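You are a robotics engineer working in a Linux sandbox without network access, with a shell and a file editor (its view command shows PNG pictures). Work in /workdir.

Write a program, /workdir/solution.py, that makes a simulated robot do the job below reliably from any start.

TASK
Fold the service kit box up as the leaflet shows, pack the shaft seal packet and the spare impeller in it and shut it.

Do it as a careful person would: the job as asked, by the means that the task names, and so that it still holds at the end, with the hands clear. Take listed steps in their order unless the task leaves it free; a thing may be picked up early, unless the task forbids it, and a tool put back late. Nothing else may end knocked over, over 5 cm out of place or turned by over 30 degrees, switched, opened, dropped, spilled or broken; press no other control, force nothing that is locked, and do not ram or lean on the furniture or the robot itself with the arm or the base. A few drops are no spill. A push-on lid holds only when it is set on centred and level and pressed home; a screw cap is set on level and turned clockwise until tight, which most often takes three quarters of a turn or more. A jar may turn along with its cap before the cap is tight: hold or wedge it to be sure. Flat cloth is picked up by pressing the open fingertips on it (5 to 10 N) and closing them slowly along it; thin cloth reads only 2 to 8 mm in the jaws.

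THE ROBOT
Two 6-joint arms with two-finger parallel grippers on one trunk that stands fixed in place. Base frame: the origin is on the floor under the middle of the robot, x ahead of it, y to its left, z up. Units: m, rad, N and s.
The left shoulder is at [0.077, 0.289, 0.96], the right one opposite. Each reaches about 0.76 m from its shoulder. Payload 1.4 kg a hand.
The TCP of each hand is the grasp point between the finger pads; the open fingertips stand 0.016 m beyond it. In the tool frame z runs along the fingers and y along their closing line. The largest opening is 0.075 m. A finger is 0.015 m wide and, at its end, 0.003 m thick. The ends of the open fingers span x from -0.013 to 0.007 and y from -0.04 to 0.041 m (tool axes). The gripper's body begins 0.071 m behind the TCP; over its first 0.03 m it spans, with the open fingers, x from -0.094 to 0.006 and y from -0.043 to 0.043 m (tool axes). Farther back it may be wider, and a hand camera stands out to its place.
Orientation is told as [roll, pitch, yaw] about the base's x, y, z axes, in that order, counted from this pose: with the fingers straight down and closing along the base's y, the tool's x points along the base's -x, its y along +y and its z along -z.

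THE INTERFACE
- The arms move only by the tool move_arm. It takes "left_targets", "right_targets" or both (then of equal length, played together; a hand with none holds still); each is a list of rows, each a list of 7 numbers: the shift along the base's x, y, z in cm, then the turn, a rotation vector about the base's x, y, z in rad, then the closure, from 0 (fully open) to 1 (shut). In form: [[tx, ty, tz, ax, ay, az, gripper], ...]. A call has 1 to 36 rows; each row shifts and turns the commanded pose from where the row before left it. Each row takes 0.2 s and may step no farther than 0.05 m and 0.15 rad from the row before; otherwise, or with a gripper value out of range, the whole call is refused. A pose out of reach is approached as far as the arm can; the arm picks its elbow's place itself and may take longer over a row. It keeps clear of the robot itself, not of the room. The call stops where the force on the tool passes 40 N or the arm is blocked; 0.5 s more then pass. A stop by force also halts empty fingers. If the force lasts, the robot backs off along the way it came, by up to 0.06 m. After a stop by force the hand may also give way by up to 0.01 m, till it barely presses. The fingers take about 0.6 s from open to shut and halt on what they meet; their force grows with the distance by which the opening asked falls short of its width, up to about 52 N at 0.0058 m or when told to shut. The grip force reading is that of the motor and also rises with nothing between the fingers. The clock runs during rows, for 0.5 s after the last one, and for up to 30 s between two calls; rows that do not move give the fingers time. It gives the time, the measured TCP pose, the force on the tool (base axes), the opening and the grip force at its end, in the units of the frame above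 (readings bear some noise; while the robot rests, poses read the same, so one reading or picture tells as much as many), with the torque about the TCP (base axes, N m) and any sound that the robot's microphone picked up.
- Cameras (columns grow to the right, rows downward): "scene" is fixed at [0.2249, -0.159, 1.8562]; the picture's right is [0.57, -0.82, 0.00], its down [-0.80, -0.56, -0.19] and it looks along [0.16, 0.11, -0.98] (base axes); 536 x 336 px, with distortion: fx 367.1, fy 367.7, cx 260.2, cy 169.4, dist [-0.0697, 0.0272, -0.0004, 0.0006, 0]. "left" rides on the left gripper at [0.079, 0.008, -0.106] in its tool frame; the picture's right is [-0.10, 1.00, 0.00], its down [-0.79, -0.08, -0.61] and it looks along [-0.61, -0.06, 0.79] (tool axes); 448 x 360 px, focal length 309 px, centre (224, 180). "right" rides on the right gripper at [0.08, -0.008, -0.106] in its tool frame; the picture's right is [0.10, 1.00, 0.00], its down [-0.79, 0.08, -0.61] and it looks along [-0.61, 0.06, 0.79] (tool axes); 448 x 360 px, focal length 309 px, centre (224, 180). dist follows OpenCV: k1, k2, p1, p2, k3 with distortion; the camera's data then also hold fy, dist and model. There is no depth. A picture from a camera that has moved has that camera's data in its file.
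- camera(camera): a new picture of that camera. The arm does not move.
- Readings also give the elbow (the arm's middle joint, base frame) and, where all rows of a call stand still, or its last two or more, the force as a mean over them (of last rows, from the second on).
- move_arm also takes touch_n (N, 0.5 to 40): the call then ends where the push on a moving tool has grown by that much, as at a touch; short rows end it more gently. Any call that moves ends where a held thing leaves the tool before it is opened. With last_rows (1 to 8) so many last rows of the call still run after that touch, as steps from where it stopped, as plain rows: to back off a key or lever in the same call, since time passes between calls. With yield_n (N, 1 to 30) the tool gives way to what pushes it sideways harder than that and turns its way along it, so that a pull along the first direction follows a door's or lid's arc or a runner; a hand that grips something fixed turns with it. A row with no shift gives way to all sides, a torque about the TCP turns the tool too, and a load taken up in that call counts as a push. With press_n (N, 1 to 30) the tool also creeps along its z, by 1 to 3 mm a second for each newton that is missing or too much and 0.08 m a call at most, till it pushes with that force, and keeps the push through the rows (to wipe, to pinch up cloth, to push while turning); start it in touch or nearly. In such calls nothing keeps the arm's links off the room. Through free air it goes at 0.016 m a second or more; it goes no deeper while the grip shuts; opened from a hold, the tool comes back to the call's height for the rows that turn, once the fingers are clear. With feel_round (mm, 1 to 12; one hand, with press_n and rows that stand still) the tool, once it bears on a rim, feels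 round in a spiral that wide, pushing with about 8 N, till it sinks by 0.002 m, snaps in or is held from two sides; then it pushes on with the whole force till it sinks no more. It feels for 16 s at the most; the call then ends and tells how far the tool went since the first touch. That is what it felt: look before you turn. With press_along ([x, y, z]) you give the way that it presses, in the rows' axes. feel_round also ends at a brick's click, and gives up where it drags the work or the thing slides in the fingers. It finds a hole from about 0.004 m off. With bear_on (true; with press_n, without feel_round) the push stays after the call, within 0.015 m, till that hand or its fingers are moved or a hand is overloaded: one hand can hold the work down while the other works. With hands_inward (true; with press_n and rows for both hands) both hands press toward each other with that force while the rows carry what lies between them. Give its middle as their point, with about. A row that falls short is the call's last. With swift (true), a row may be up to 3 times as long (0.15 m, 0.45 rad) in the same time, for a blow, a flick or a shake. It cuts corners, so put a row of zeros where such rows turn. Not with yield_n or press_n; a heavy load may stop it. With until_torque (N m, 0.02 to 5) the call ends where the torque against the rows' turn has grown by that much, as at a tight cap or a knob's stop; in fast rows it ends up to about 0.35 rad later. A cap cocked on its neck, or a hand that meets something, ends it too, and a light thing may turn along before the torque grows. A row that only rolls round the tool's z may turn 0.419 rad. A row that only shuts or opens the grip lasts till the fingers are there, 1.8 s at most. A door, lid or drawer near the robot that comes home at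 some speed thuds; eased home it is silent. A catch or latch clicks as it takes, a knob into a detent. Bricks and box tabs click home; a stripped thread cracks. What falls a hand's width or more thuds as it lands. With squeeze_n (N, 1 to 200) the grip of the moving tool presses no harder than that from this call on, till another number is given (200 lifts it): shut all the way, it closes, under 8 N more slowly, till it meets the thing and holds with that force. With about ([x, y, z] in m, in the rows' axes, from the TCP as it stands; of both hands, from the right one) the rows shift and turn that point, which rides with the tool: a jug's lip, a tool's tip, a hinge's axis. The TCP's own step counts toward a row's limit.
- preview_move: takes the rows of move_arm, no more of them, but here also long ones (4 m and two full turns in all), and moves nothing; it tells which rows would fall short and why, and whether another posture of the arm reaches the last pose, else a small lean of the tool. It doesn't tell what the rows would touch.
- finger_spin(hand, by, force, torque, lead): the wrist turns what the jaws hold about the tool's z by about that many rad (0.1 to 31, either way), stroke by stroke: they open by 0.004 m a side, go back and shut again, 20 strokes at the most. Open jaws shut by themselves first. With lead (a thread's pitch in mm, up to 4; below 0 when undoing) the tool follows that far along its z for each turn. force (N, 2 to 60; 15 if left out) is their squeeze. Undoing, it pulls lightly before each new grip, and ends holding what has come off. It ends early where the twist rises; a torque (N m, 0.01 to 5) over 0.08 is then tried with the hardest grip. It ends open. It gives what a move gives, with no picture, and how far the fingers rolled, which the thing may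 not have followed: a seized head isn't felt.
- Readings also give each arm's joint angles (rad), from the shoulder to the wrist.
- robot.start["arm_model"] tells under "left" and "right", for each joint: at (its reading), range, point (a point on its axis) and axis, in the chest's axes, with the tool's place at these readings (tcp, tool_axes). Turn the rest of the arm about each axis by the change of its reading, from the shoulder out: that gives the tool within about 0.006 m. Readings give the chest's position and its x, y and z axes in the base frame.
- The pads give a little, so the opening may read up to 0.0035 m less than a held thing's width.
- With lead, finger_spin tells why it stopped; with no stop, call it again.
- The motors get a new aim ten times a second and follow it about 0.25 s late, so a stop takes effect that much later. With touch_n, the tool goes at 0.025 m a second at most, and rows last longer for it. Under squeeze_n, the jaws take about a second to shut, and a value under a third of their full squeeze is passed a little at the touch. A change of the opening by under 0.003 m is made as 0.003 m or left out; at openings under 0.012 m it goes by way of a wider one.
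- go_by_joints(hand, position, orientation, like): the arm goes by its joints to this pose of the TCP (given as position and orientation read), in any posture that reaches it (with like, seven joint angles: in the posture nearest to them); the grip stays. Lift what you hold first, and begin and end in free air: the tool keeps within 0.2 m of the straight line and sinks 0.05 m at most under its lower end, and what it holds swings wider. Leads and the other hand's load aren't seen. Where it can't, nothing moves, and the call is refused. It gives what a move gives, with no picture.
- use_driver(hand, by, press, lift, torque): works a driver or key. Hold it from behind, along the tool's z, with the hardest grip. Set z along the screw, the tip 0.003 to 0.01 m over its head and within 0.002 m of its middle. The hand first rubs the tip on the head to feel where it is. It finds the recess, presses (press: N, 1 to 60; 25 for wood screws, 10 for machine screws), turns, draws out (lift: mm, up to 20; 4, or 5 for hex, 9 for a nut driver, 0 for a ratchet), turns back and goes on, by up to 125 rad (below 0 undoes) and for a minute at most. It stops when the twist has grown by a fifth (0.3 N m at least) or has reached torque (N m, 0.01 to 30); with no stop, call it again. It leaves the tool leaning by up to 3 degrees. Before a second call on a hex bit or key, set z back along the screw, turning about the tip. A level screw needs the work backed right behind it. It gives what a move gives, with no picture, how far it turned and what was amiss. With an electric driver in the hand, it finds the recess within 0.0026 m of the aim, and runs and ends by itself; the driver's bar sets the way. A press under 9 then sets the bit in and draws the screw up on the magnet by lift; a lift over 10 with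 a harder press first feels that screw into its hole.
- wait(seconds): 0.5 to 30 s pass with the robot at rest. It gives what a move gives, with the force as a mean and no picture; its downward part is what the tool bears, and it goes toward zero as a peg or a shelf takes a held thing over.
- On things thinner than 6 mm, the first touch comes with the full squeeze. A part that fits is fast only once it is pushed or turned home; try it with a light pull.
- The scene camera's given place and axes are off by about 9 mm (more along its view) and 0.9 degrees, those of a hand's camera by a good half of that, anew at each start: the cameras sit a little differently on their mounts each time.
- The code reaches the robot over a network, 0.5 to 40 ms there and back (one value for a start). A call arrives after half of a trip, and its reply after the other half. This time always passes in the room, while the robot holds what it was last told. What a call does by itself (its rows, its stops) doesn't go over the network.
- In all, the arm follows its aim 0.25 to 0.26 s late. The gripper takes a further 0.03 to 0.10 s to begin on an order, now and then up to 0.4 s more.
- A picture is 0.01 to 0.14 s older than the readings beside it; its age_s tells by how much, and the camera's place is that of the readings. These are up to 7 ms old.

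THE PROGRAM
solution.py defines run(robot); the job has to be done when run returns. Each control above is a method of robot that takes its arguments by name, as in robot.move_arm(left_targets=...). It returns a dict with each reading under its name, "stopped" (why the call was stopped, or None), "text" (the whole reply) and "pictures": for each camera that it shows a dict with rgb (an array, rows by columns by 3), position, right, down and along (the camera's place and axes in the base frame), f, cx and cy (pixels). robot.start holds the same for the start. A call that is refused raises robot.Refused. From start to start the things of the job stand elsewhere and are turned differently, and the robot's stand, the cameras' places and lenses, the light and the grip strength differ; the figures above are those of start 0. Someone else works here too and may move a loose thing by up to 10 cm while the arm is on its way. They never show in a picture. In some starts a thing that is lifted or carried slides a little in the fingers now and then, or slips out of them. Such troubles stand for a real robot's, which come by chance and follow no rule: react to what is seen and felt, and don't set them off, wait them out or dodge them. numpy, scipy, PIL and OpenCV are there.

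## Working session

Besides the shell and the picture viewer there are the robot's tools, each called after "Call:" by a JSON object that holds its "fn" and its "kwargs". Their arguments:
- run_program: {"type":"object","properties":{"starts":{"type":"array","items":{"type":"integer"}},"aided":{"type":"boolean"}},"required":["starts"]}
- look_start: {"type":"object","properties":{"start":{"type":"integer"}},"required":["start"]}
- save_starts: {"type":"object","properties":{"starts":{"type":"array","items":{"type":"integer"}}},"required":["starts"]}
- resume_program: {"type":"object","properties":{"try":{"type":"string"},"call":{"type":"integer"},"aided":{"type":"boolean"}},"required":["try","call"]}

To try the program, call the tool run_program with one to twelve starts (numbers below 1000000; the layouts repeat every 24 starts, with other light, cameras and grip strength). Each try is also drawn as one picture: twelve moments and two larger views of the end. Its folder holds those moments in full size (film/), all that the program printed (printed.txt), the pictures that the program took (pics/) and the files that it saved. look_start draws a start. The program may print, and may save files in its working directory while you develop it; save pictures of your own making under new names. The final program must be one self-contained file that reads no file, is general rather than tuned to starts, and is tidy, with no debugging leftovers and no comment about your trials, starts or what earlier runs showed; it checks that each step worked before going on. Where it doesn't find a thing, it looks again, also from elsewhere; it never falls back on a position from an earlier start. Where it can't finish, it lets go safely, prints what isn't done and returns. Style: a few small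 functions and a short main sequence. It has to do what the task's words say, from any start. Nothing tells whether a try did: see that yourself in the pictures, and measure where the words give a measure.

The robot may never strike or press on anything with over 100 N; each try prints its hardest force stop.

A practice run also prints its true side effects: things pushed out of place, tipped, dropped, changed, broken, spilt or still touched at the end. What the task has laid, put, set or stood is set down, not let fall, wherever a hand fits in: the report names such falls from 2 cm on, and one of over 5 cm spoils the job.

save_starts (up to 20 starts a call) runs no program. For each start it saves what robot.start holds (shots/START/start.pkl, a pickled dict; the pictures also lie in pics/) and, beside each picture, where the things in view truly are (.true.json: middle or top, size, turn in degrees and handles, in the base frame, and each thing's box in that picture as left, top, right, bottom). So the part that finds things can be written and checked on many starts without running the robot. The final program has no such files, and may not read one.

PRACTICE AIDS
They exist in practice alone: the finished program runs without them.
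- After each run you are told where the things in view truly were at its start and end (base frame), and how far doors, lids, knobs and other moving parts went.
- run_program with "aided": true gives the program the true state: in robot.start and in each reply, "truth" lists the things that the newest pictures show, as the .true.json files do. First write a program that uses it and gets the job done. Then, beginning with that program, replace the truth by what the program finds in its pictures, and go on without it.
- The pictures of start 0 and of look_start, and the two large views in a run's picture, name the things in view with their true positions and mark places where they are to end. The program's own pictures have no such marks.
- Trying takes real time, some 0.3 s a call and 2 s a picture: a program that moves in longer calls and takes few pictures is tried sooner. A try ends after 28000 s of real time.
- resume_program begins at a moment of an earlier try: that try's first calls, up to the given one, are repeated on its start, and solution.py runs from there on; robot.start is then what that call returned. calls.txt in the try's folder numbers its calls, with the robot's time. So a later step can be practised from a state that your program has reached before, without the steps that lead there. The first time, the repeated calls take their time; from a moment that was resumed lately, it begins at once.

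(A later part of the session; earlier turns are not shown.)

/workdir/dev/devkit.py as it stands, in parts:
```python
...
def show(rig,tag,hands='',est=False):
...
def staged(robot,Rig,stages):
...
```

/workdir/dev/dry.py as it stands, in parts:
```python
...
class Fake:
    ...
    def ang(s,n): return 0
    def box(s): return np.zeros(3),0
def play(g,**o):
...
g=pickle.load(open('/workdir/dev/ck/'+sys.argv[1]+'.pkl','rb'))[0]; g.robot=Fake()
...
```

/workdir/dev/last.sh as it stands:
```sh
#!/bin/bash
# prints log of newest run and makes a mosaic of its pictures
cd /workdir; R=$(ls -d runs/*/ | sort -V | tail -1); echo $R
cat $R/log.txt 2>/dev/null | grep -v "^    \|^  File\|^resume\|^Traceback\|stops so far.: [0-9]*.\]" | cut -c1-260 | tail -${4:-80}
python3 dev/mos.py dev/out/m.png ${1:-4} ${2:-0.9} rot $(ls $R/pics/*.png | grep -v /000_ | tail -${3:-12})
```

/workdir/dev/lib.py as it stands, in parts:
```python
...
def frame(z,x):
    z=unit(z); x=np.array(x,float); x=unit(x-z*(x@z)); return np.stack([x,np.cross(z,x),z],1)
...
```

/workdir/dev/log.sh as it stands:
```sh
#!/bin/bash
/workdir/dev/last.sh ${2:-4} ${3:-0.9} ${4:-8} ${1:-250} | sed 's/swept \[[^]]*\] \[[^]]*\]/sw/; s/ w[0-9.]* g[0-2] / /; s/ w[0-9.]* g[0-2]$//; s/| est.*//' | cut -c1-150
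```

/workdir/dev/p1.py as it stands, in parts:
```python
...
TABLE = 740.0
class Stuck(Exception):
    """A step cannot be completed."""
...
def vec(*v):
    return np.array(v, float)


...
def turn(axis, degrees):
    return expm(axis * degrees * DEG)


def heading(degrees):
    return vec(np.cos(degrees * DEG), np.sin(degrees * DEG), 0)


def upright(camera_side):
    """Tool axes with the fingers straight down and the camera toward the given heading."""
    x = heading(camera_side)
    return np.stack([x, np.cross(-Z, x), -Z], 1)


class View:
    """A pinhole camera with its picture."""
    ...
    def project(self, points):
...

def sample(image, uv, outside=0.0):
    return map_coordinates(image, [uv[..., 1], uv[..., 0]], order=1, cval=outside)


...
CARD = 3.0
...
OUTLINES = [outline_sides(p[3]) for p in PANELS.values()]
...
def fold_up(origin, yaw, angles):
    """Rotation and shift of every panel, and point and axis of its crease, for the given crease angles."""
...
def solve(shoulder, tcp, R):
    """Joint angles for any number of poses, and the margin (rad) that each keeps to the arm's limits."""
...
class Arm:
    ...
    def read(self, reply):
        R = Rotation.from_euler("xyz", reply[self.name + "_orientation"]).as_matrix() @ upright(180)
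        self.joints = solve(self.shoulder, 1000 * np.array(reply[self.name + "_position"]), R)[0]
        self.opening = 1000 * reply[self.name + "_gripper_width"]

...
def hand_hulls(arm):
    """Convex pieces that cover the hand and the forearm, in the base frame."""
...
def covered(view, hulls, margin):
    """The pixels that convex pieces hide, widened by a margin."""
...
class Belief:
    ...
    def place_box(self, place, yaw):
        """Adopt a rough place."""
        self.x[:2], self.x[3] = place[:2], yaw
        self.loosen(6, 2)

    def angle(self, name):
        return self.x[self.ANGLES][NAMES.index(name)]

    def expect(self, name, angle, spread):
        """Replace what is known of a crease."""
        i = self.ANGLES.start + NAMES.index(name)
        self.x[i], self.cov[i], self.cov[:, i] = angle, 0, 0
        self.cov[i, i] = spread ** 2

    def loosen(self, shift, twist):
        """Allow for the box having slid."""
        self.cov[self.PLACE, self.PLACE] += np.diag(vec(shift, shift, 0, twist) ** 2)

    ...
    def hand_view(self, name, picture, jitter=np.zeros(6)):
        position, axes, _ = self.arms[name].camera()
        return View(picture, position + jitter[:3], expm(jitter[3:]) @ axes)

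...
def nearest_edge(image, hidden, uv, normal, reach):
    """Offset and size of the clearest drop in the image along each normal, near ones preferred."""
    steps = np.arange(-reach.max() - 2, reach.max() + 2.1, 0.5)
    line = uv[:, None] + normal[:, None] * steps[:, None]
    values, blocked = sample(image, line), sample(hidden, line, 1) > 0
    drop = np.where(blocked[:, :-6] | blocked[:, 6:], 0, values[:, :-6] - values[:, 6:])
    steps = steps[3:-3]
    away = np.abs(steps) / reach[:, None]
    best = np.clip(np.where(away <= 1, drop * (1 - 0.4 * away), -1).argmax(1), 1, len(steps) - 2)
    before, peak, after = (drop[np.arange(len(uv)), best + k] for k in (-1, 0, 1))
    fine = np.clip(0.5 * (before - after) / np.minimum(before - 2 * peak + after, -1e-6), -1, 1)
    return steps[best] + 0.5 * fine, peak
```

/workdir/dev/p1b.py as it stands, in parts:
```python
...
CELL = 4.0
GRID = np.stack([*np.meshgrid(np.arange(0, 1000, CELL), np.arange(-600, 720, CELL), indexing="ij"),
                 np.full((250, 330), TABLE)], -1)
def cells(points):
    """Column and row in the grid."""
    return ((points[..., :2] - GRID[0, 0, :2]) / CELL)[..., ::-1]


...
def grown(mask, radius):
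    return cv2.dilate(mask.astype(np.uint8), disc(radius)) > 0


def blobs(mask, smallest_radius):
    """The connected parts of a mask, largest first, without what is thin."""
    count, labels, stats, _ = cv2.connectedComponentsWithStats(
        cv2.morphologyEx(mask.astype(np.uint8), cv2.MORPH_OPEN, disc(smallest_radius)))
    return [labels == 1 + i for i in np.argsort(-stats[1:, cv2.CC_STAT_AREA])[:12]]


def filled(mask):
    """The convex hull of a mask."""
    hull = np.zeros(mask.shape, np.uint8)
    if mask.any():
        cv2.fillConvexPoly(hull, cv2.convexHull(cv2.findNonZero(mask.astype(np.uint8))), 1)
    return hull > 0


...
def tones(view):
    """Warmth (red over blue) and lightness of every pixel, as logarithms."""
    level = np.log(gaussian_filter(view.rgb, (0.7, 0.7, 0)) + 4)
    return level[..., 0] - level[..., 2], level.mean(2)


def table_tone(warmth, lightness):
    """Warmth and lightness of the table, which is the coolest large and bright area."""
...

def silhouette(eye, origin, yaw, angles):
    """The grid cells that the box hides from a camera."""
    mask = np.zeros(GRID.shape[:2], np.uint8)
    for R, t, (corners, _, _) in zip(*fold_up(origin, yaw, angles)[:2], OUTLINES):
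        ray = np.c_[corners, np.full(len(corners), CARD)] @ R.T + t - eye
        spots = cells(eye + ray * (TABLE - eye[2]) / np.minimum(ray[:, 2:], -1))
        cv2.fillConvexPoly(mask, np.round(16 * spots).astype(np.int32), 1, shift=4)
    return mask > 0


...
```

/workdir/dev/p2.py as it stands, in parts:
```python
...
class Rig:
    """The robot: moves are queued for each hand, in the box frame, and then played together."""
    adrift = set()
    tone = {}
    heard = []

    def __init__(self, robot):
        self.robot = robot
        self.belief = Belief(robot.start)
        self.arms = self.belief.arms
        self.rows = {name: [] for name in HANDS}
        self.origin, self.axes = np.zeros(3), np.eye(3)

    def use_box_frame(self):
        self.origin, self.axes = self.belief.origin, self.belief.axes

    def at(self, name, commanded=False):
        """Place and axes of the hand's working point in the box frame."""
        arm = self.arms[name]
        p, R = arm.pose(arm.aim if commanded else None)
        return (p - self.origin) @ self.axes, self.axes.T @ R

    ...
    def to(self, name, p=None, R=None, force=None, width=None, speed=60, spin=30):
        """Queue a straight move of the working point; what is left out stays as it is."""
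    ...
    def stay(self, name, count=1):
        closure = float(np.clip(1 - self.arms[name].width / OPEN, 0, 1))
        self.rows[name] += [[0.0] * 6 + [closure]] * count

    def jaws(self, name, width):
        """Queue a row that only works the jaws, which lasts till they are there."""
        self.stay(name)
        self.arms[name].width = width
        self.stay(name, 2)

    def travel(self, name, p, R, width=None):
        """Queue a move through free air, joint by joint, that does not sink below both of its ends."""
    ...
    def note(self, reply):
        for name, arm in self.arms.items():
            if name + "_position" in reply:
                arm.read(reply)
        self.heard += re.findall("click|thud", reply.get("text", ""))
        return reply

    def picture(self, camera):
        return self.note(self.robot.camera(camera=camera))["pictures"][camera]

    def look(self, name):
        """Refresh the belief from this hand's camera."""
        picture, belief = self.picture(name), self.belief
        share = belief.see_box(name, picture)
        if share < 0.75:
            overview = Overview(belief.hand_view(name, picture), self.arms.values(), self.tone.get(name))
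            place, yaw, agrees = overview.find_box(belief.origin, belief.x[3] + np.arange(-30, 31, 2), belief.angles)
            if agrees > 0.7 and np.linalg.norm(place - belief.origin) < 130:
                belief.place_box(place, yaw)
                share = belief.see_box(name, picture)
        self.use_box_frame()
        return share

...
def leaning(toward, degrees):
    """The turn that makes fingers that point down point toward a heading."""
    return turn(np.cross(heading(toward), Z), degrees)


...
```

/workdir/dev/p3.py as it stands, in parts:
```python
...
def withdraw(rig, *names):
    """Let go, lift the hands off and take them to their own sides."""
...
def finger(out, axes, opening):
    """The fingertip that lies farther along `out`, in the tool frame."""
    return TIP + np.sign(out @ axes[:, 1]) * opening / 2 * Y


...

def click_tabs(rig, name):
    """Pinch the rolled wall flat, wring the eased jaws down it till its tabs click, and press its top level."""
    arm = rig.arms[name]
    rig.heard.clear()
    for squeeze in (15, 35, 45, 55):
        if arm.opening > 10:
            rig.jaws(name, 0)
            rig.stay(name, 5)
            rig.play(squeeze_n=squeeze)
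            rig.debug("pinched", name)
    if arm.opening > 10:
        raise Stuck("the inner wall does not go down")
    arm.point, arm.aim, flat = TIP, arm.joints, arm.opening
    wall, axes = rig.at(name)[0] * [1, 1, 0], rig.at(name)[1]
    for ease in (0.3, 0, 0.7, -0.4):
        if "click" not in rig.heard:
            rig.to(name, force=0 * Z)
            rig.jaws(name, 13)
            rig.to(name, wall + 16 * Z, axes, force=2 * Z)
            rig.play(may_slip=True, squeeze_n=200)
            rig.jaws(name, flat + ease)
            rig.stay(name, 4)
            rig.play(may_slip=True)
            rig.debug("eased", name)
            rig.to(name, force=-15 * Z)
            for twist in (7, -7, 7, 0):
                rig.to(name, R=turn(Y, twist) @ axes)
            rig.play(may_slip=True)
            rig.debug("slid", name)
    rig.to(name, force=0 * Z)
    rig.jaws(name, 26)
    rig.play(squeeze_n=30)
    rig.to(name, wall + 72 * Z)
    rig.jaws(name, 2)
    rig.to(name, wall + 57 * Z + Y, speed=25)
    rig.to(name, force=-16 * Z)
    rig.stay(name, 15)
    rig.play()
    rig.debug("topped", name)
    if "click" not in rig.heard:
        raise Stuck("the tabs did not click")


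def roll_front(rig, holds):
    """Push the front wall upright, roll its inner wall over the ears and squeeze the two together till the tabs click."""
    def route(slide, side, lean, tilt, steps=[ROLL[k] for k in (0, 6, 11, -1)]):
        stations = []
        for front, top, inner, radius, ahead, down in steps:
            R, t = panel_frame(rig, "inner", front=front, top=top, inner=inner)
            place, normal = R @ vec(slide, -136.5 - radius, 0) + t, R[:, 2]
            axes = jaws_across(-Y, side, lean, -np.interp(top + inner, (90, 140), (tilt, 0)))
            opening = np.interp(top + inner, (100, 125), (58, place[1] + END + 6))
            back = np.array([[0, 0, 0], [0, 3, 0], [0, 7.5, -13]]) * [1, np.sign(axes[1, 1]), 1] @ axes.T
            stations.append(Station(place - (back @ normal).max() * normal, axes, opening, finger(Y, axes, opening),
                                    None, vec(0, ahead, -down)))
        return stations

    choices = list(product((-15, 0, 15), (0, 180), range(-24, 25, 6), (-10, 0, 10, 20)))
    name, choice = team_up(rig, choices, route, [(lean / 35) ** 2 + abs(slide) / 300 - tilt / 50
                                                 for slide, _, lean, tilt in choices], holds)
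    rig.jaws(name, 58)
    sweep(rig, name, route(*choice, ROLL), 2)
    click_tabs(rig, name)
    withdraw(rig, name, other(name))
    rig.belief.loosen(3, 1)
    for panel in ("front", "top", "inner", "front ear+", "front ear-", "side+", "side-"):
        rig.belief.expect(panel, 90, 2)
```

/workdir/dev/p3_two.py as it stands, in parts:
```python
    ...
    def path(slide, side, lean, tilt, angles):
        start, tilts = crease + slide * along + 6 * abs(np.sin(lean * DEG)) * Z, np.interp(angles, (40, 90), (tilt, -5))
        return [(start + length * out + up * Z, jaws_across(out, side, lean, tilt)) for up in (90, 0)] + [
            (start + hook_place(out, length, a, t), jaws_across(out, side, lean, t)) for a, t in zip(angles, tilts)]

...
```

View /workdir/runs/093_start21/film.png

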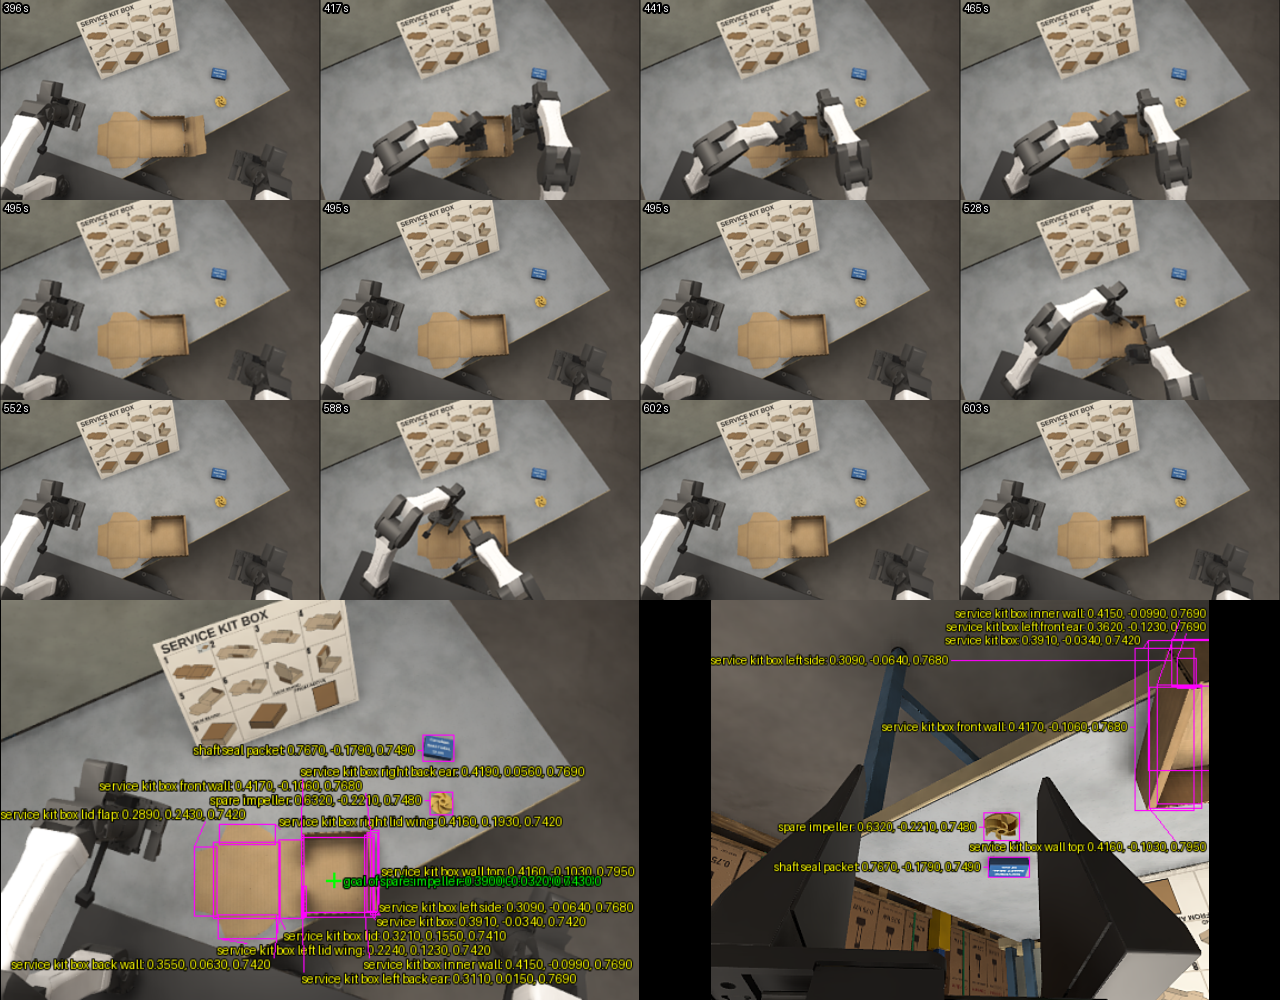

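```bash
cd /workdir; python3 - <<'E'
import json,glob,numpy as np
for k in range(24):
    T={}
    for f in glob.glob(f'shots/{k}/pics/*.true.json'):
        d=json.load(open(f)); d=d if isinstance(d,list) else d['things']
        for x in d: T[x['name']]=x
    o=f"{k:2d} box {np.round(np.array(T['service kit box']['centre'][:2])*1000)} {T['service kit box']['yaw']:4.0f}"
    for n in ('shaft seal packet','spare impeller'):
        if n in T:
            c=np.array(T[n]['centre'][:2])*1000; r=c-[60,-300]; l=c-[60,300]
            o+=f" | {n[-6:]} {c.round()} dR {np.linalg.norm(r):.0f} dL {np.linalg.norm(l):.0f} rel {(T[n]['yaw']-np.degrees(np.arctan2(r[1],r[0]))+90)%180-90:4.0f}"
    print(o)
print(T['shaft seal packet'],T['spare impeller'])
E
```

```text
 0 box [338. 105.]   45 | packet [ 613. -237.] dR 557 dL 771 rel    1 | peller [562. -62.] dR 556 dL 619 rel    9
 1 box [421. 170.]   25 | packet [ 524. -183.] dR 479 dL 670 rel   -0 | peller [ 451. -123.] dR 429 dL 576 rel  -60
 2 box [512. 149.]   35 | packet [ 584. -113.] dR 556 dL 667 rel   27 | peller [ 399. -137.] dR 376 dL 553 rel   32
 3 box [377. 130.]   60 | packet [ 538. -136.] dR 505 dL 647 rel  -33 | peller [641.  -2.] dR 653 dL 655 rel  -12
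 4 box [439.  86.]   70 | packet [ 528. -173.] dR 485 dL 665 rel  -73 | peller [ 729. -173.] dR 681 dL 819 rel  -86
 5 box [399.  84.]   22 | packet [713.  63.] dR 747 dL 695 rel  -15 | peller [ 543. -140.] dR 509 dL 653 rel  -12
 6 box [407. 170.]   81 | packet [666. 104.] dR 728 dL 637 rel  -68 | peller [670. -58.] dR 656 dL 707 rel   81
 7 box [505. 152.]   30 | packet [ 485. -172.] dR 444 dL 635 rel   59 | peller [ 357. -129.] dR 343 dL 522 rel   85
 8 box [388. 226.]   28 | packet [597.  11.] dR 621 dL 610 rel   53 | peller [521. -56.] dR 522 dL 582 rel   46
 9 box [285. 142.]   40 | packet [557.  -2.] dR 579 dL 582 rel  -15 | peller [445. -78.] dR 444 dL 540 rel  -12
10 box [338. 235.]   23 | packet [645.  43.] dR 678 dL 639 rel  -63 | peller [451. -30.] dR 475 dL 512 rel   60
11 box [321.  95.]   35 | packet [615. -89.] dR 594 dL 678 rel  -65 | peller [ 589. -188.] dR 541 dL 720 rel   18
12 box [395. 100.]   51 | packet [ 613. -101.] dR 588 dL 683 rel  -30 | peller [ 574. -241.] dR 517 dL 746 rel  -87
13 box [437.  47.]   68 | packet [704. -27.] dR 699 dL 722 rel   -5 | peller [ 544. -149.] dR 507 dL 660 rel   38
14 box [329. 160.]   53 | packet [714.  13.] dR 725 dL 714 rel   44 | peller [ 527. -103.] dR 507 dL 617 rel   -5
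15 box [514. 137.]   20 | packet [ 575. -131.] dR 542 dL 672 rel   90 | peller [ 392. -103.] dR 386 dL 522 rel   57
16 box [329. 127.]   33 | packet [572.  52.] dR 621 dL 569 rel    8 | peller [ 616. -152.] dR 575 dL 717 rel  -32
17 box [378. 138.]   26 | packet [525. -39.] dR 533 dL 575 rel  -14 | peller [ 582. -121.] dR 552 dL 671 rel   28
18 box [305. 233.]   27 | packet [545. 174.] dR 678 dL 501 rel  -37 | peller [ 567. -144.] dR 530 dL 674 rel  -87
19 box [474. 180.]   24 | packet [ 583. -138.] dR 548 dL 682 rel  -70 | peller [ 444. -216.] dR 393 dL 643 rel  -20
20 box [520. 179.]   33 | packet [ 563. -173.] dR 519 dL 690 rel  -63 | peller [408. -87.] dR 408 dL 520 rel  -33
21 box [501.  55.]   19 | packet [ 767. -179.] dR 717 dL 854 rel   87 | peller [ 632. -221.] dR 577 dL 774 rel  -50
22 box [370. 162.]   77 | packet [499. -41.] dR 510 dL 556 rel  -11 | peller [662.  -1.] dR 672 dL 673 rel  -22
23 box [429. 195.]  -17 | packet [ 627. -139.] dR 589 dL 717 rel   87 | peller [ 365. -230.] dR 313 dL 611 rel  -45
{'name': 'shaft seal packet', 'centre': [0.627, -0.139, 0.749], 'size': [0.07, 0.05, 0.018], 'yaw': 103.0, 'tilt': 0, 'foot_top_z': [0.74, 0.758]} {'name': 'spare impeller', 'centre': [0.365, -0.23, 0.748], 'size': [0.054, 0.054, 0.016], 'yaw': 148.0, 'tilt': 0, 'foot_top_z': [0.74, 0.756]}
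```

```bash
cd /workdir; cat > dev/t12.py <<'E'
import sys; sys.path.insert(0,'/workdir/dev')
from p3 import *
sh=vec(60,-300,960)
for d in (450,500,550,600,650,680,700,720):
    o=[]
    for rel in (0,15,30,45,60,75,90):
        best=None
        for lean in range(0,81,3):
            for side in (0,180):
                R=leaning(rel,lean)@upright(rel+side)
                tip=vec(60+d,-300,744)
                j,m=solve(sh,tip-R@TIP,R)
                if m>0.05 and best is None: best=(lean,side)
        o.append(str(best))
    print(d,*o)
E
python3 dev/t12.py
```

```text
450 (0, 180) (0, 180) (0, 180) (0, 180) (0, 0) (0, 0) (0, 0)
500 (6, 180) (6, 180) (3, 180) (3, 180) (0, 180) (0, 0) (0, 0)
550 (15, 180) (15, 180) (18, 180) (18, 180) (3, 0) (24, 0) None
600 (27, 180) (27, 180) (30, 180) (33, 180) (36, 0) None None
650 (39, 180) (39, 180) (42, 180) (54, 180) None None None
680 (45, 180) (48, 180) (54, 180) (66, 180) None None None
700 (51, 180) (54, 180) (60, 180) None None None None
720 (60, 180) (60, 180) (72, 180) None None None None
```

```bash
cd /workdir; python3 - <<'E'
s=open('dev/p3.py').read()
a=s.index('def click_tabs'); b=s.index('def roll_front')
s=s[:a]+'''def click_tabs(rig, name):
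    """Pinch the rolled wall flat, wring the eased jaws down it till its tabs click, and press its top level."""
    arm = rig.arms[name]
    rig.heard.clear()
    for squeeze in (15, 35, 45, 55):
        if arm.opening > 10:
            rig.jaws(name, 0)
            rig.stay(name, 5)
            rig.play(may_slip=True, squeeze_n=squeeze)
            rig.debug("pinched", name)
    if arm.opening > 10:
        raise Stuck("the inner wall does not go down")
    arm.point, arm.aim, flat = TIP, arm.joints, arm.opening
    wall, axes = rig.at(name)[0] * [1, 1, 0], rig.at(name)[1]

    def pinch(width):
        rig.to(name, force=0 * Z)
        rig.jaws(name, 13)
        rig.to(name, wall + 16 * Z, axes, force=2 * Z)
        rig.play(may_slip=True, squeeze_n=200)
        rig.jaws(name, width)
        rig.stay(name, 4)
        rig.play(may_slip=True)
        rig.debug("eased", name)

    for ease in (0.8, 1.1, 0.6, 0.8, 1.4, 0.4):
        if "click" not in rig.heard:
            pinch(flat + ease)
            rig.to(name, force=-15 * Z)
            for twist in (7, -7, 7, 0):
                rig.to(name, R=turn(Y, twist) @ axes)
            rig.play(may_slip=True)
            rig.debug("slid", name)
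            pinch(flat - 1)
    rig.to(name, force=0 * Z)
    rig.jaws(name, 26)
    rig.play(may_slip=True, squeeze_n=30)
    rig.to(name, wall + 72 * Z)
    rig.jaws(name, 2)
    rig.to(name, wall + 57 * Z + Y, speed=25)
    rig.to(name, force=-16 * Z)
    rig.stay(name, 15)
    rig.play()
    rig.debug("topped", name)
    if "click" not in rig.heard:
        raise Stuck("the tabs did not click")


'''+s[b:]
open('dev/p3.py','w').write(s)
E
cat > dev/p4.py <<'E'
from p3 import *

# ---------------------------------------------------------------- the packet and the impeller

SIZES = {"packet": vec(70, 50, 18), "impeller": vec(54, 54, 16)}
E
cat > solution.py <<'E'
import sys; sys.path.insert(0,'/workdir/dev')
from p4 import *
from devkit import *
def dbg(g,tag,h=''):
    if tag.startswith(SNAP): g.picture(h)
    if not tag.startswith(QUIET): show(g,tag,h[:1])
QUIET=("bear","swept")
SNAP=("xx",)
Rig.debug=dbg
def truebox(g):
    c,yaw=g.robot.box(); g.belief.x[:2]=c[:2]; g.belief.x[3]=yaw; g.use_box_frame()
def trueang(g):
    g.picture('scene')
    for n in NAMES[1:]:
        if n in g.robot.T and abs(g.robot.ang(n)-g.belief.angle(n))>1.5: g.belief.expect(n,g.robot.ang(n),2)
    g.belief.loosen(2,0.5)
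def trueitem(g,n):
    t=g.robot.T[{'packet':'shaft seal packet','impeller':'spare impeller'}[n]]; return np.array(t['centre'])*1000,t['yaw'],t['tilt']
def ear4(g): pass
def peek(g):
    h='right'
    def loc(p): return (p-g.origin)@g.axes
    c=trueitem(g,'impeller')[0]*[1,1,0]+740*Z; r=9
    for up,lean in ((90,22),(30,25)):
        g.travel(h,loc(c+up*Z),g.axes.T@leaning(r,lean)@upright(r+180),OPEN); g.stay(h); g.play(); g.picture(h)
    c=trueitem(g,'packet')[0]*[1,1,0]+740*Z
    g.to(h,g.at(h,True)[0]+70*Z)
    g.travel(h,loc(c+70*Z-40*heading(r)),g.axes.T@leaning(r,45)@upright(r+180),OPEN); g.stay(h); g.play(); g.picture(h)
    A=g.axes.T@leaning(r,62)@upright(r+90)
    g.arms[h].point=finger(-Z,A,OPEN)
    g.travel(h,loc(c+60*Z-10*heading(r)),A,OPEN); g.stay(h); g.play(); g.picture(h); show(g,'above','r')
    g.to(h,loc(c+20*Z),speed=30); g.to(h,force=-5*Z); g.stay(h,2); g.play(); g.picture(h); show(g,'press','r'); print(loc(c),trueitem(g,'packet'))
    d=-heading(r-25)
    for k in (1,2):
        g.to(h,loc(c+20*Z+40*k*d),g.axes.T@leaning(r,62-5*k)@upright(r+90),force=(-5*Z+2*d)@g.axes,speed=30); g.stay(h,2); g.play(); g.picture(h); show(g,'drag','r'); print(trueitem(g,'packet'))
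    withdraw(g,h)
def run(robot): staged(robot,Rig,[ear4,peek])
E
python3 dev/dry.py 093_start21_ear4; ls dev/ck | tail -6; tail -2 runs/093_start21/calls.txt
```

```text
093_start21_ear3.key
093_start21_ear3.pkl
093_start21_ear4.key
093_start21_ear4.pkl
093_start21_roll.key
093_start21_roll.pkl
283 601.7 s camera
284 602.8 s wait
```

Call:
{"fn": "resume_program", "kwargs": {"try": "093_start21", "call": 284, "aided": true}}

```text
start 21: the program ran to its end; ended at 628 s after 16 calls; force stops 0; side effects: none; picture: runs/094_start21/film.png
truly, at the start (base frame, m): service kit box middle [0.501, 0.055, 0.741], turned 19.0 degrees; shaft seal packet middle [0.767, -0.179, 0.749], turned -83.0 degrees; service kit box inside top [0.5, 0.056, 0.743], turned 19.0 degrees; spare impeller middle [0.632, -0.221, 0.748], turned -42.0 degrees; service kit box lid flap middle [0.407, 0.334, 0.741], turned to 0.0 degrees (shut 90.0, open 0.0); service kit box left front ear middle [0.426, -0.079, 0.741], turned to -0.0 degrees (shut 90.0, open 0.0); service kit box lid middle [0.436, 0.245, 0.741], turned to 0.0 degrees (shut 90.0, open 0.0); service kit box left side middle [0.393, 0.018, 0.741], turned to -0.0 degrees (shut 90.0, open 0.0); service kit box left lid wing middle [0.339, 0.216, 0.741], turned to 0.0 degrees (shut 90.0, open 0.0); service kit box right lid wing middle [0.532, 0.281, 0.741], turned to 0.0 degrees (shut 90.0, open 0.0); service kit box inner wall middle [0.552, -0.1, 0.741], turned to -0.0 degrees (shut 90.0, open 0.0); service kit box wall top middle [0.543, -0.072, 0.741], turned to -0.0 degrees (shut 90.0, open 0.0); service kit box front wall middle [0.534, -0.043, 0.741], turned to -0.0 degrees (shut 90.0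, open 0.0); service kit box left back ear middle [0.361, 0.116, 0.741], turned to 0.0 degrees (shut 90.0, open 0.0); service kit box back wall middle [0.468, 0.152, 0.741], turned to -0.0 degrees (shut 90.0, open 0.0); service kit box right back ear middle [0.575, 0.188, 0.741], turned to 0.0 degrees (shut 90.0, open 0.0)
truly, at the end (base frame, m): service kit box middle [0.391, -0.034, 0.742], turned 20.0 degrees; shaft seal packet middle [0.692, -0.162, 0.749], turned -84.0 degrees; service kit box inside top [0.39, -0.032, 0.743], turned 20.0 degrees; spare impeller middle [0.632, -0.221, 0.748], turned -42.0 degrees; service kit box lid flap middle [0.289, 0.243, 0.742], turned to 0.2 degrees (shut 90.0, open 0.0); service kit box left front ear middle [0.362, -0.123, 0.769], turned to 89.9 degrees (shut 90.0, open 0.0); service kit box lid middle [0.321, 0.155, 0.741], turned to 0.7 degrees (shut 90.0, open 0.0); service kit box right lid wing middle [0.416, 0.193, 0.742], turned to 0.4 degrees (shut 90.0, open 0.0); service kit box wall top middle [0.416, -0.103, 0.795], turned to 85.0 degrees (shut 90.0, open 0.0); service kit box front wall middle [0.417, -0.106, 0.768], turned to 89.5 degrees (shut 90.0, open 0.0); service kit box left lid wing middle [0.224, 0.123, 0.742], turned to 0.3 degrees (shut 90.0, open 0.0); service kit box inner wall middle [0.415, -0.099, 0.769], turned to 94.2 degrees (shut 90.0, open 0.0); service kit box left side middle [0.309, -0.064, 0.768], turned to 88.9 degrees (shut 90.0, open 0.0); service kit box back wall middle [0.355, 0.063, 0.742], turned to -0.9 degrees (shut 90.0, open 0.0); service kit box right back ear middle [0.419, 0.056, 0.769], turned to 86.7 degrees (shut 90.0, open 0.0); service kit box left back ear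 middle [0.311, 0.015, 0.769], turned to 88.9 degrees (shut 90.0, open 0.0)
truly, parts that move: service kit box lid flap turns from 90 (shut) to 0 (open) degrees: 0 at the start, 0 to 0.3 on the way, 0.2 at the end; service kit box left front ear turns from 90 (shut) to 0 (open) degrees: -0 at the start, -0 to 90.1 on the way, 89.9 at the end; service kit box lid turns from 90 (shut) to 0 (open) degrees: 0 at the start, -0.3 to 3.9 on the way, 0.7 at the end; service kit box left side turns from 90 (shut) to 0 (open) degrees: -0 at the start, -0 to 91.4 on the way, 88.9 at the end; service kit box left lid wing turns from 90 (shut) to 0 (open) degrees: 0 at the start, 0 to 0.3 on the way, 0.3 at the end; service kit box right lid wing turns from 90 (shut) to 0 (open) degrees: 0 at the start, 0 to 0.5 on the way, 0.4 at the end; service kit box inner wall turns from 90 (shut) to 0 (open) degrees: -0 at the start, -0 to 110.5 on the way, 94.2 at the end; service kit box wall top turns from 90 (shut) to 0 (open) degrees: -0 at the start, -0 to 98.3 on the way, 85 at the end
```

```bash
cd /workdir; dev/log.sh 40 4 0.9 7
```

```text
runs/094_start21/
292 above r:309,-245,51 P0,-0,0 box[391 -34 742] 20 t0 fe-=90 s-=89 in=94 tp=85 fr=90 be-=89 be+=87 s+=89 fe+=90
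294 press r:319,-247,14 P2,-0,-5
[ 320.2 -247.3   -5.2] (array([ 767., -179.,  749.]), -83.0, 0)
296 drag r:288,-226,14 P-1,1,-5
(array([ 732., -173.,  749.]), -84.0, 0)
298 drag r:254,-203,14 P-1,1,-5
(array([ 692., -162.,  749.]), -84.0, 0)
300 == peek box[391 -34 742] 20 t0 fe-=90 s-=89 in=94 tp=85 fr=90 be-=89 be+=87 s+=89 fe+=90 
```

View /workdir/dev/out/m.png

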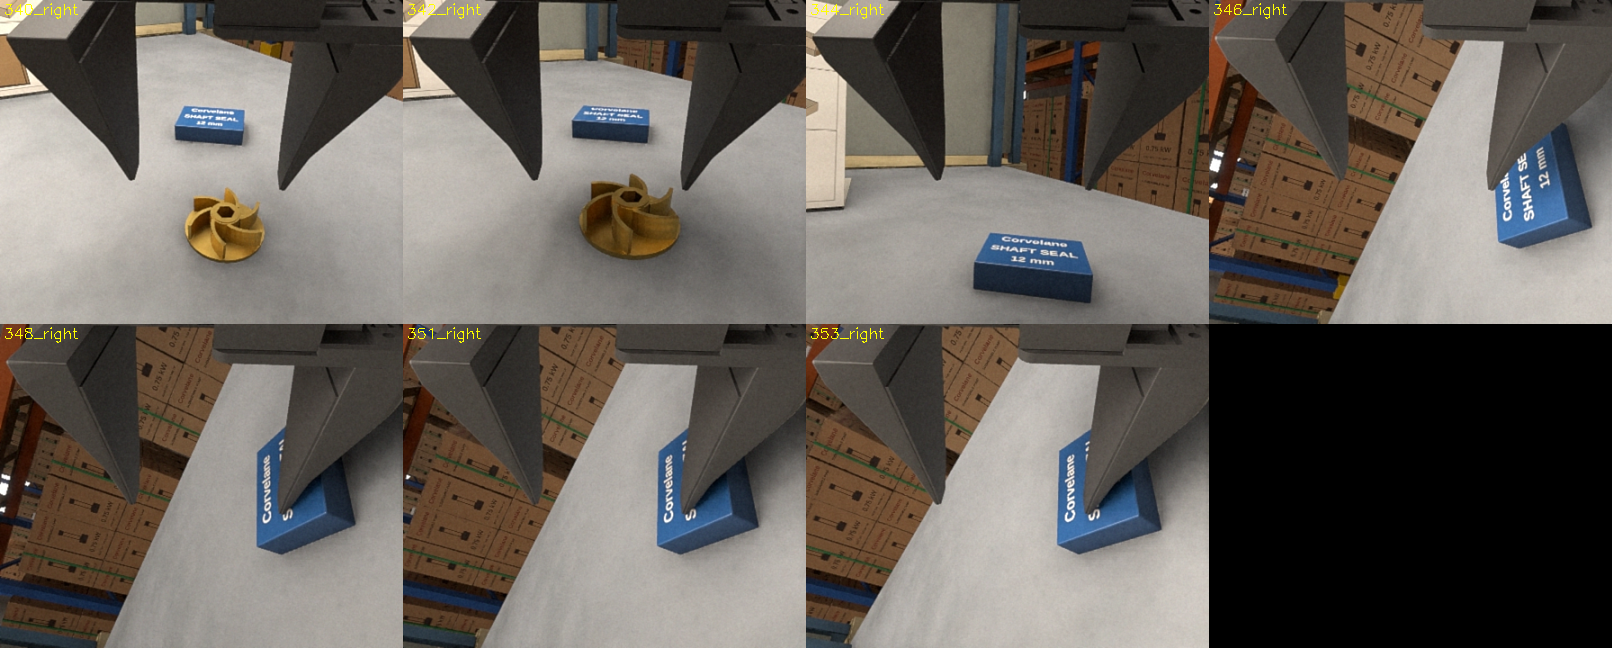

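```bash
cd /workdir; python3 - <<'E'
s=open('dev/p1b.py').read()
a=s.index('def silhouette')
s=s[:a]+'''SIZES = {"packet": vec(70, 50, 18), "impeller": vec(54, 54, 16)}


def box_hulls(origin, yaw, angles):
    """The corners of every panel."""
    return [np.c_[corners, np.full(len(corners), CARD)] @ R.T + t
            for R, t, (corners, _, _) in zip(*fold_up(origin, yaw, angles)[:2], OUTLINES)]


def item_hulls(item, origin, yaw):
    """The corners of the packet, or points round the impeller's two rims."""
    if item == "packet":
        rim = np.array([heading(a) for a in (45, 135, 225, 315)]) * SIZES[item] / np.sqrt(2)
    else:
        rim = np.array([heading(a) for a in range(0, 360, 30)]) * SIZES[item] / 2
    return [origin + np.r_[rim, rim + SIZES[item] * Z] @ turn(Z, yaw).T]


def silhouette(hulls, eye=1e7 * Z):
    """The grid cells that convex pieces hide from an eye, or else that lie under them."""
    mask = np.zeros(GRID.shape[:2], np.uint8)
    for hull in hulls:
        ray = hull - eye
        spots = cells(eye + ray * (TABLE - eye[2]) / np.minimum(ray[:, 2:], -10))
        cv2.fillConvexPoly(mask, cv2.convexHull(np.round(16 * spots).astype(np.int32)), 1, shift=4)
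    return mask > 0


def lookup(image, points, outside=0.0):
    return sample(image, cells(points), outside)


class Overview:
    """A picture laid out on the table's plane, in tones relative to the table's own."""

    def __init__(self, view, arms, bare=None):
        self.eye = view.position
        uv = view.project(GRID)
        hidden = covered(view, [hull for arm in arms for hull in hand_hulls(arm)], 4)
        self.seen = (sample(hidden.astype(np.float32), uv, 1) < 0.5) & ((GRID - self.eye) @ view.axes[:, 2] > 30)
        warmth, lightness = (sample(image, uv) for image in tones(view))
        if bare is None or np.sum(bare & self.seen) < 300:
            bare = (GRID[..., 0] > 300) & (GRID[..., 0] < 750) & (np.abs(GRID[..., 1]) < 400)
        tone = table_tone(warmth[bare & self.seen], lightness[bare & self.seen]) if np.any(bare & self.seen) else (0, 0)
        self.warmth, self.lightness = warmth - tone[0], lightness - tone[1]

    def match(self, evidence, hulls, origin, yaws, within):
        """The place and yaw at which a thing's silhouette covers the most evidence, and how much of it agrees."""
        column, row = np.clip(np.round(cells(origin)), 0, vec(*GRID.shape[1::-1]) - 1).astype(int)
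        origin, best = GRID[row, column], (-np.inf,)
        near = np.pad((np.linalg.norm(GRID - origin, axis=2) < within)[1:-1, 1:-1], 1)
        for yaw in yaws:
            shape = silhouette(hulls(origin, yaw), self.eye)
            kernel = 2 * shape.astype(np.float32) - grown(shape, 4)
            rows, columns = np.nonzero(kernel)
            top, left = rows.min(initial=row), columns.min(initial=column)
            kernel = kernel[top:rows.max(initial=row) + 1, left:columns.max(initial=column) + 1]
            response = cv2.filter2D(evidence.astype(np.float32), -1, kernel, anchor=(int(column - left), int(row - top)),
                                    borderType=cv2.BORDER_CONSTANT)
            i, j = np.unravel_index(np.where(near, response, -np.inf).argmax(), near.shape)
            if response[i, j] > best[0]:
                best = response[i, j], yaw, GRID[i, j] + CELL * vec(peak(*response[i - 1:i + 2, j]), peak(*response[i, j - 1:j + 2]), 0)
        _, yaw, place = best
        shape = silhouette(hulls(place, yaw), self.eye)
        return place, yaw, np.sum(evidence[shape] > 0.3) / max(np.sum(shape & self.seen), 0.4 * shape.sum(), 1)

    def find_box(self, origin, yaws, angles, within):
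        card = np.where(self.lightness > -1.2, np.clip((self.warmth - 0.33) / 0.1, -1, 1), -0.3) * self.seen
        return self.match(card, lambda place, yaw: box_hulls(place, yaw, angles), origin, yaws, within)

    def find_item(self, item, origin, allowed, within):
        """The blue packet or the brass impeller."""
        colour = -self.warmth - 0.06 if item == "packet" else self.warmth - 0.05
        evidence = np.clip(colour / 0.08, 0, 1) * (self.seen & allowed)
        for reach in (within, 30):
            origin, yaw, agrees = self.match(evidence, lambda place, yaw: item_hulls(item, place, yaw), origin,
                                             range(0, 180 if item == "packet" else 1, 4), reach)
        return origin, yaw, agrees

    def find_furniture(self, box):
        """The table's top and the standing leaflet, given the cells that the box hides."""
        lit = self.seen & (self.lightness > -0.6)
        bare = blobs(lit & (np.abs(self.warmth) < 0.06) | box, 3)
        cream = blobs(lit & (self.warmth > 0.08) & ~grown(box, 5) & filled(bare[0] | (GRID[..., 0] > 600)), 3)
        return filled(bare[0]), filled(cream[0]) if cream and cream[0].sum() > 600 else np.zeros_like(box)
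'''
open('dev/p1b.py','w').write(s)
s=open('dev/p1.py').read()
s=s.replace('''    before, peak, after = (drop[np.arange(len(uv)), best + k] for k in (-1, 0, 1))
    fine = np.clip(0.5 * (before - after) / np.minimum(before - 2 * peak + after, -1e-6), -1, 1)
    return steps[best] + 0.5 * fine, peak
''','''    around = [drop[np.arange(len(uv)), best + k] for k in (-1, 0, 1)]
    return steps[best] + 0.5 * peak(*around), around[1]
''')
s=s.replace('''def sample(image''','''def peak(before, middle, after):
    """Where a parabola through three values has its top, counted from the middle one."""
    return np.clip(0.5 * (before - after) / np.minimum(before - 2 * middle + after, -1e-6), -1, 1)


def sample(image''')
open('dev/p1.py','w').write(s)
s=open('dev/p2.py').read()
s=s.replace('''            overview = Overview(belief.hand_view(name, picture), self.arms.values(), self.tone.get(name))
            place, yaw, agrees = overview.find_box(belief.origin, belief.x[3] + np.arange(-30, 31, 2), belief.angles)
            if agrees > 0.7 and np.linalg.norm(place - belief.origin) < 130:
''','''            yaws = belief.x[3] + np.arange(-30, 31, 2)
            place, yaw, agrees = self.overview(name, picture).find_box(belief.origin, yaws, belief.angles, 130)
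            if agrees > 0.7:
''')
s=s.replace('''    def look(self, name):''','''    def overview(self, camera, picture=None):
        picture = picture or self.picture(camera)
        if camera == "scene":
            view = View(picture, 1000 * np.array(picture["position"]) + self.scene_shift)
        else:
            view = self.belief.hand_view(camera, picture)
        bare = None if self.table is None else self.table & ~self.box_cells(view.position) & ~self.leaflet
        return Overview(view, self.arms.values(), bare)

    def box_cells(self, *eye):
        return silhouette(box_hulls(self.belief.origin, self.belief.x[3], self.belief.angles), *eye)

    def local(self, points):
        """From the base frame to the box frame."""
        return (points - self.origin) @ self.axes

    def look(self, name):''')
s=s.replace("    tone = {}\n","    table = leaflet = None\n    scene_shift = np.zeros(3)\n    items = {}\n")
open('dev/p2.py','w').write(s)
E
cat > dev/t13.py <<'E'
import sys,pickle,json,glob,time; sys.path.insert(0,'/workdir/dev')
from p4 import *
np.set_printoptions(precision=0,suppress=True,linewidth=200)
pics=pickle.load(open('runs/094_start21/pics.pkl','rb'))
g=pickle.load(open('dev/ck/093_start21_ear4.pkl','rb'))[0]
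for h,a in g.arms.items(): a.cal=g.belief.x[g.belief.CAL[h]]
for p in pics:
    g.note(p['r']); o=g.overview(p['cam'],p['pic'])
    for n,k in (('packet','shaft seal packet'),('impeller','spare impeller')):
        c=np.array(p['T'][k]['centre'])*1000; t=time.time()
        pl,yaw,ag=o.find_item(n,c+[30,-30,0],~grown(g.box_cells(o.eye),3),130)
        print(p['n'],n,(pl-c)[:2],(yaw-p['T'][k]['yaw']+90)%180-90 if n=='packet' else '',round(ag,2),round(time.time()-t,2),end=' | ')
    print()
E
python3 dev/t13.py
```

```text
286 packet [  7. -14.] 3.0 0.98 0.46 | 286 impeller [ -1. -13.]  0.83 0.02 | 
288 packet [ 13. -14.] -5.0 0.99 0.48 | 288 impeller [  0. -13.]  0.83 0.02 | 
290 packet [  4. -17.] -1.0 0.98 0.46 | 290 impeller [  4. 105.]  0.0 0.02 | 
292 packet [-9. -7.] 83.0 0.68 0.45 | 292 impeller [  72. -183.]  0.0 0.02 | 
294 packet [ -2. -19.] -5.0 0.82 0.45 | 294 impeller [  72. -179.]  0.0 0.02 | 
296 packet [ -2. -15.] 0.0 0.81 0.45 | 296 impeller [  80. -103.]  0.0 0.02 | 
298 packet [ -2. -15.] 0.0 0.83 0.45 | 298 impeller [   4. -139.]  0.0 0.02 | 
```

```bash
cd /workdir; grep "== ear4" runs/093_start21/log.txt | sed 's/.*| est//' | cut -c1-60
cat > dev/t14.py <<'E'
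import sys,pickle,json,glob,time; sys.path.insert(0,'/workdir/dev')
from p4 import *
np.set_printoptions(precision=0,suppress=True,linewidth=200)
class R: pass
ims=[]
for k in range(24):
    r=R(); r.start=pickle.load(open(f'shots/{k}/start.pkl','rb')); g=Rig(r)
    T={}
    for f in glob.glob(f'shots/{k}/pics/*.true.json'):
        d=json.load(open(f)); d=d if isinstance(d,list) else d['things']
        for x in d: T[x['name']]=x
    b=T['service kit box']; c=np.array(b['centre'])*1000; c[2]=TABLE
    o=g.overview('scene',r.start['pictures']['scene'])
    pl,yaw,ag=o.find_box(c,b['yaw']+np.arange(-4,5,2),g.belief.angles,80)
    g.belief.place_box(c,b['yaw']); g.scene_shift=c-pl
    o=g.overview('scene',r.start['pictures']['scene'])
    box=g.box_cells(o.eye); tab,leaf=o.find_furniture(box)
    im=np.zeros(tab.shape+(3,),np.uint8); im[o.seen]=50; im[tab]=160; im[tab&~o.seen]=120; im[leaf]=(150,220,250); im[box]=(60,110,170)
    s=f'{k} {(c-pl)[:2]}'
    for n,kk in (('packet','shaft seal packet'),('impeller','spare impeller')):
        p,y,a=o.find_item(n,vec(550,-100,740),tab&~grown(box,2)&~grown(leaf,2),1000)
        s+=f' | {n} {(p-np.array(T[kk]["centre"])*1000)[:2]} {a:.2f}'
        im[silhouette(item_hulls(n,p,y))]=(200,80,0) if n=='packet' else (0,200,255)
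    print(s)
    for x in range(0,1000,200): im[x//4,:]//=2
    for y in range(-600,720,200): im[:,(y+600)//4]//=2
    im=im[240:20:-1,290:20:-1].copy(); cv2.putText(im,str(k),(3,14),0,0.5,(0,255,255),1); ims.append(im)
cv2.imwrite('dev/out/m.png',np.vstack([np.hstack(ims[i:i+6]) for i in range(0,24,6)]))
E
python3 dev/t14.py
```

```text
[386.6 -41.3 745.2  17.8] s-=89 s+=90 fe-=90 fe+=90 be-=88 b
0 [-27. -15.] | packet [-9.  4.] 0.99 | impeller [-10.   1.] 1.00
1 [ 0. -8.] | packet [ 1. -4.] 0.97 | impeller [-3. -7.] 0.82
2 [4. 2.] | packet [2. 2.] 0.98 | impeller [2. 6.] 0.99
3 [ -2. -20.] | packet [ 3. -2.] 0.99 | impeller [0. 1.] 1.00
4 [19. -6.] | packet [ 3. -3.] 0.98 | impeller [ 4. -5.] 0.99
5 [14.  6.] | packet [ 0. -2.] 0.98 | impeller [-2. -0.] 1.00
6 [-17. -19.] | packet [0. 1.] 1.00 | impeller [-4.  0.] 0.99
7 [ 7. -8.] | packet [ 3. -0.] 0.96 | impeller [-1.  0.] 0.83
8 [-15.   7.] | packet [ 3. -0.] 1.00 | impeller [-2. -3.] 1.00
9 [  9. -17.] | packet [-0. -1.] 0.96 | impeller [ 3. -7.] 0.88
10 [ 13. -30.] | packet [ 10. -10.] 0.99 | impeller [  5. -18.] 1.00
11 [ 2. 11.] | packet [-12.  -4.] 0.96 | impeller [-13.  -7.] 0.92
12 [-6. 13.] | packet [3. 3.] 0.98 | impeller [4. 6.] 1.00
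13 [-1. -5.] | packet [ 0. -3.] 0.99 | impeller [-3. -1.] 1.00
14 [-12.   8.] | packet [-2. -4.] 0.98 | impeller [-4. -4.] 0.97
15 [ 8. 24.] | packet [-1. -2.] 0.95 | impeller [-5. -2.] 0.76
16 [-17. -38.] | packet [ 1. -4.] 1.00 | impeller [-6. -7.] 1.00
17 [ 7. -8.] | packet [ 2. -2.] 0.97 | impeller [-2. -1.] 1.00
18 [-23.  -4.] | packet [3. 2.] 1.00 | impeller [ -2. -10.] 0.95
19 [-5. 25.] | packet [ 11. -23.] 0.97 | impeller [-170.  473.] 0.56
20 [-12.  37.] | packet [-1. 12.] 0.75 | impeller [-1.  6.] 0.95
21 [-10.  -2.] | packet [1. 1.] 0.99 | impeller [-3.  3.] 1.00
22 [8. 3.] | packet [-2. -3.] 0.68 | impeller [ 0. -5.] 0.98
23 [ 14. -16.] | packet [ 6. -0.] 0.99 | impeller [234.  -1.] 0.71
```

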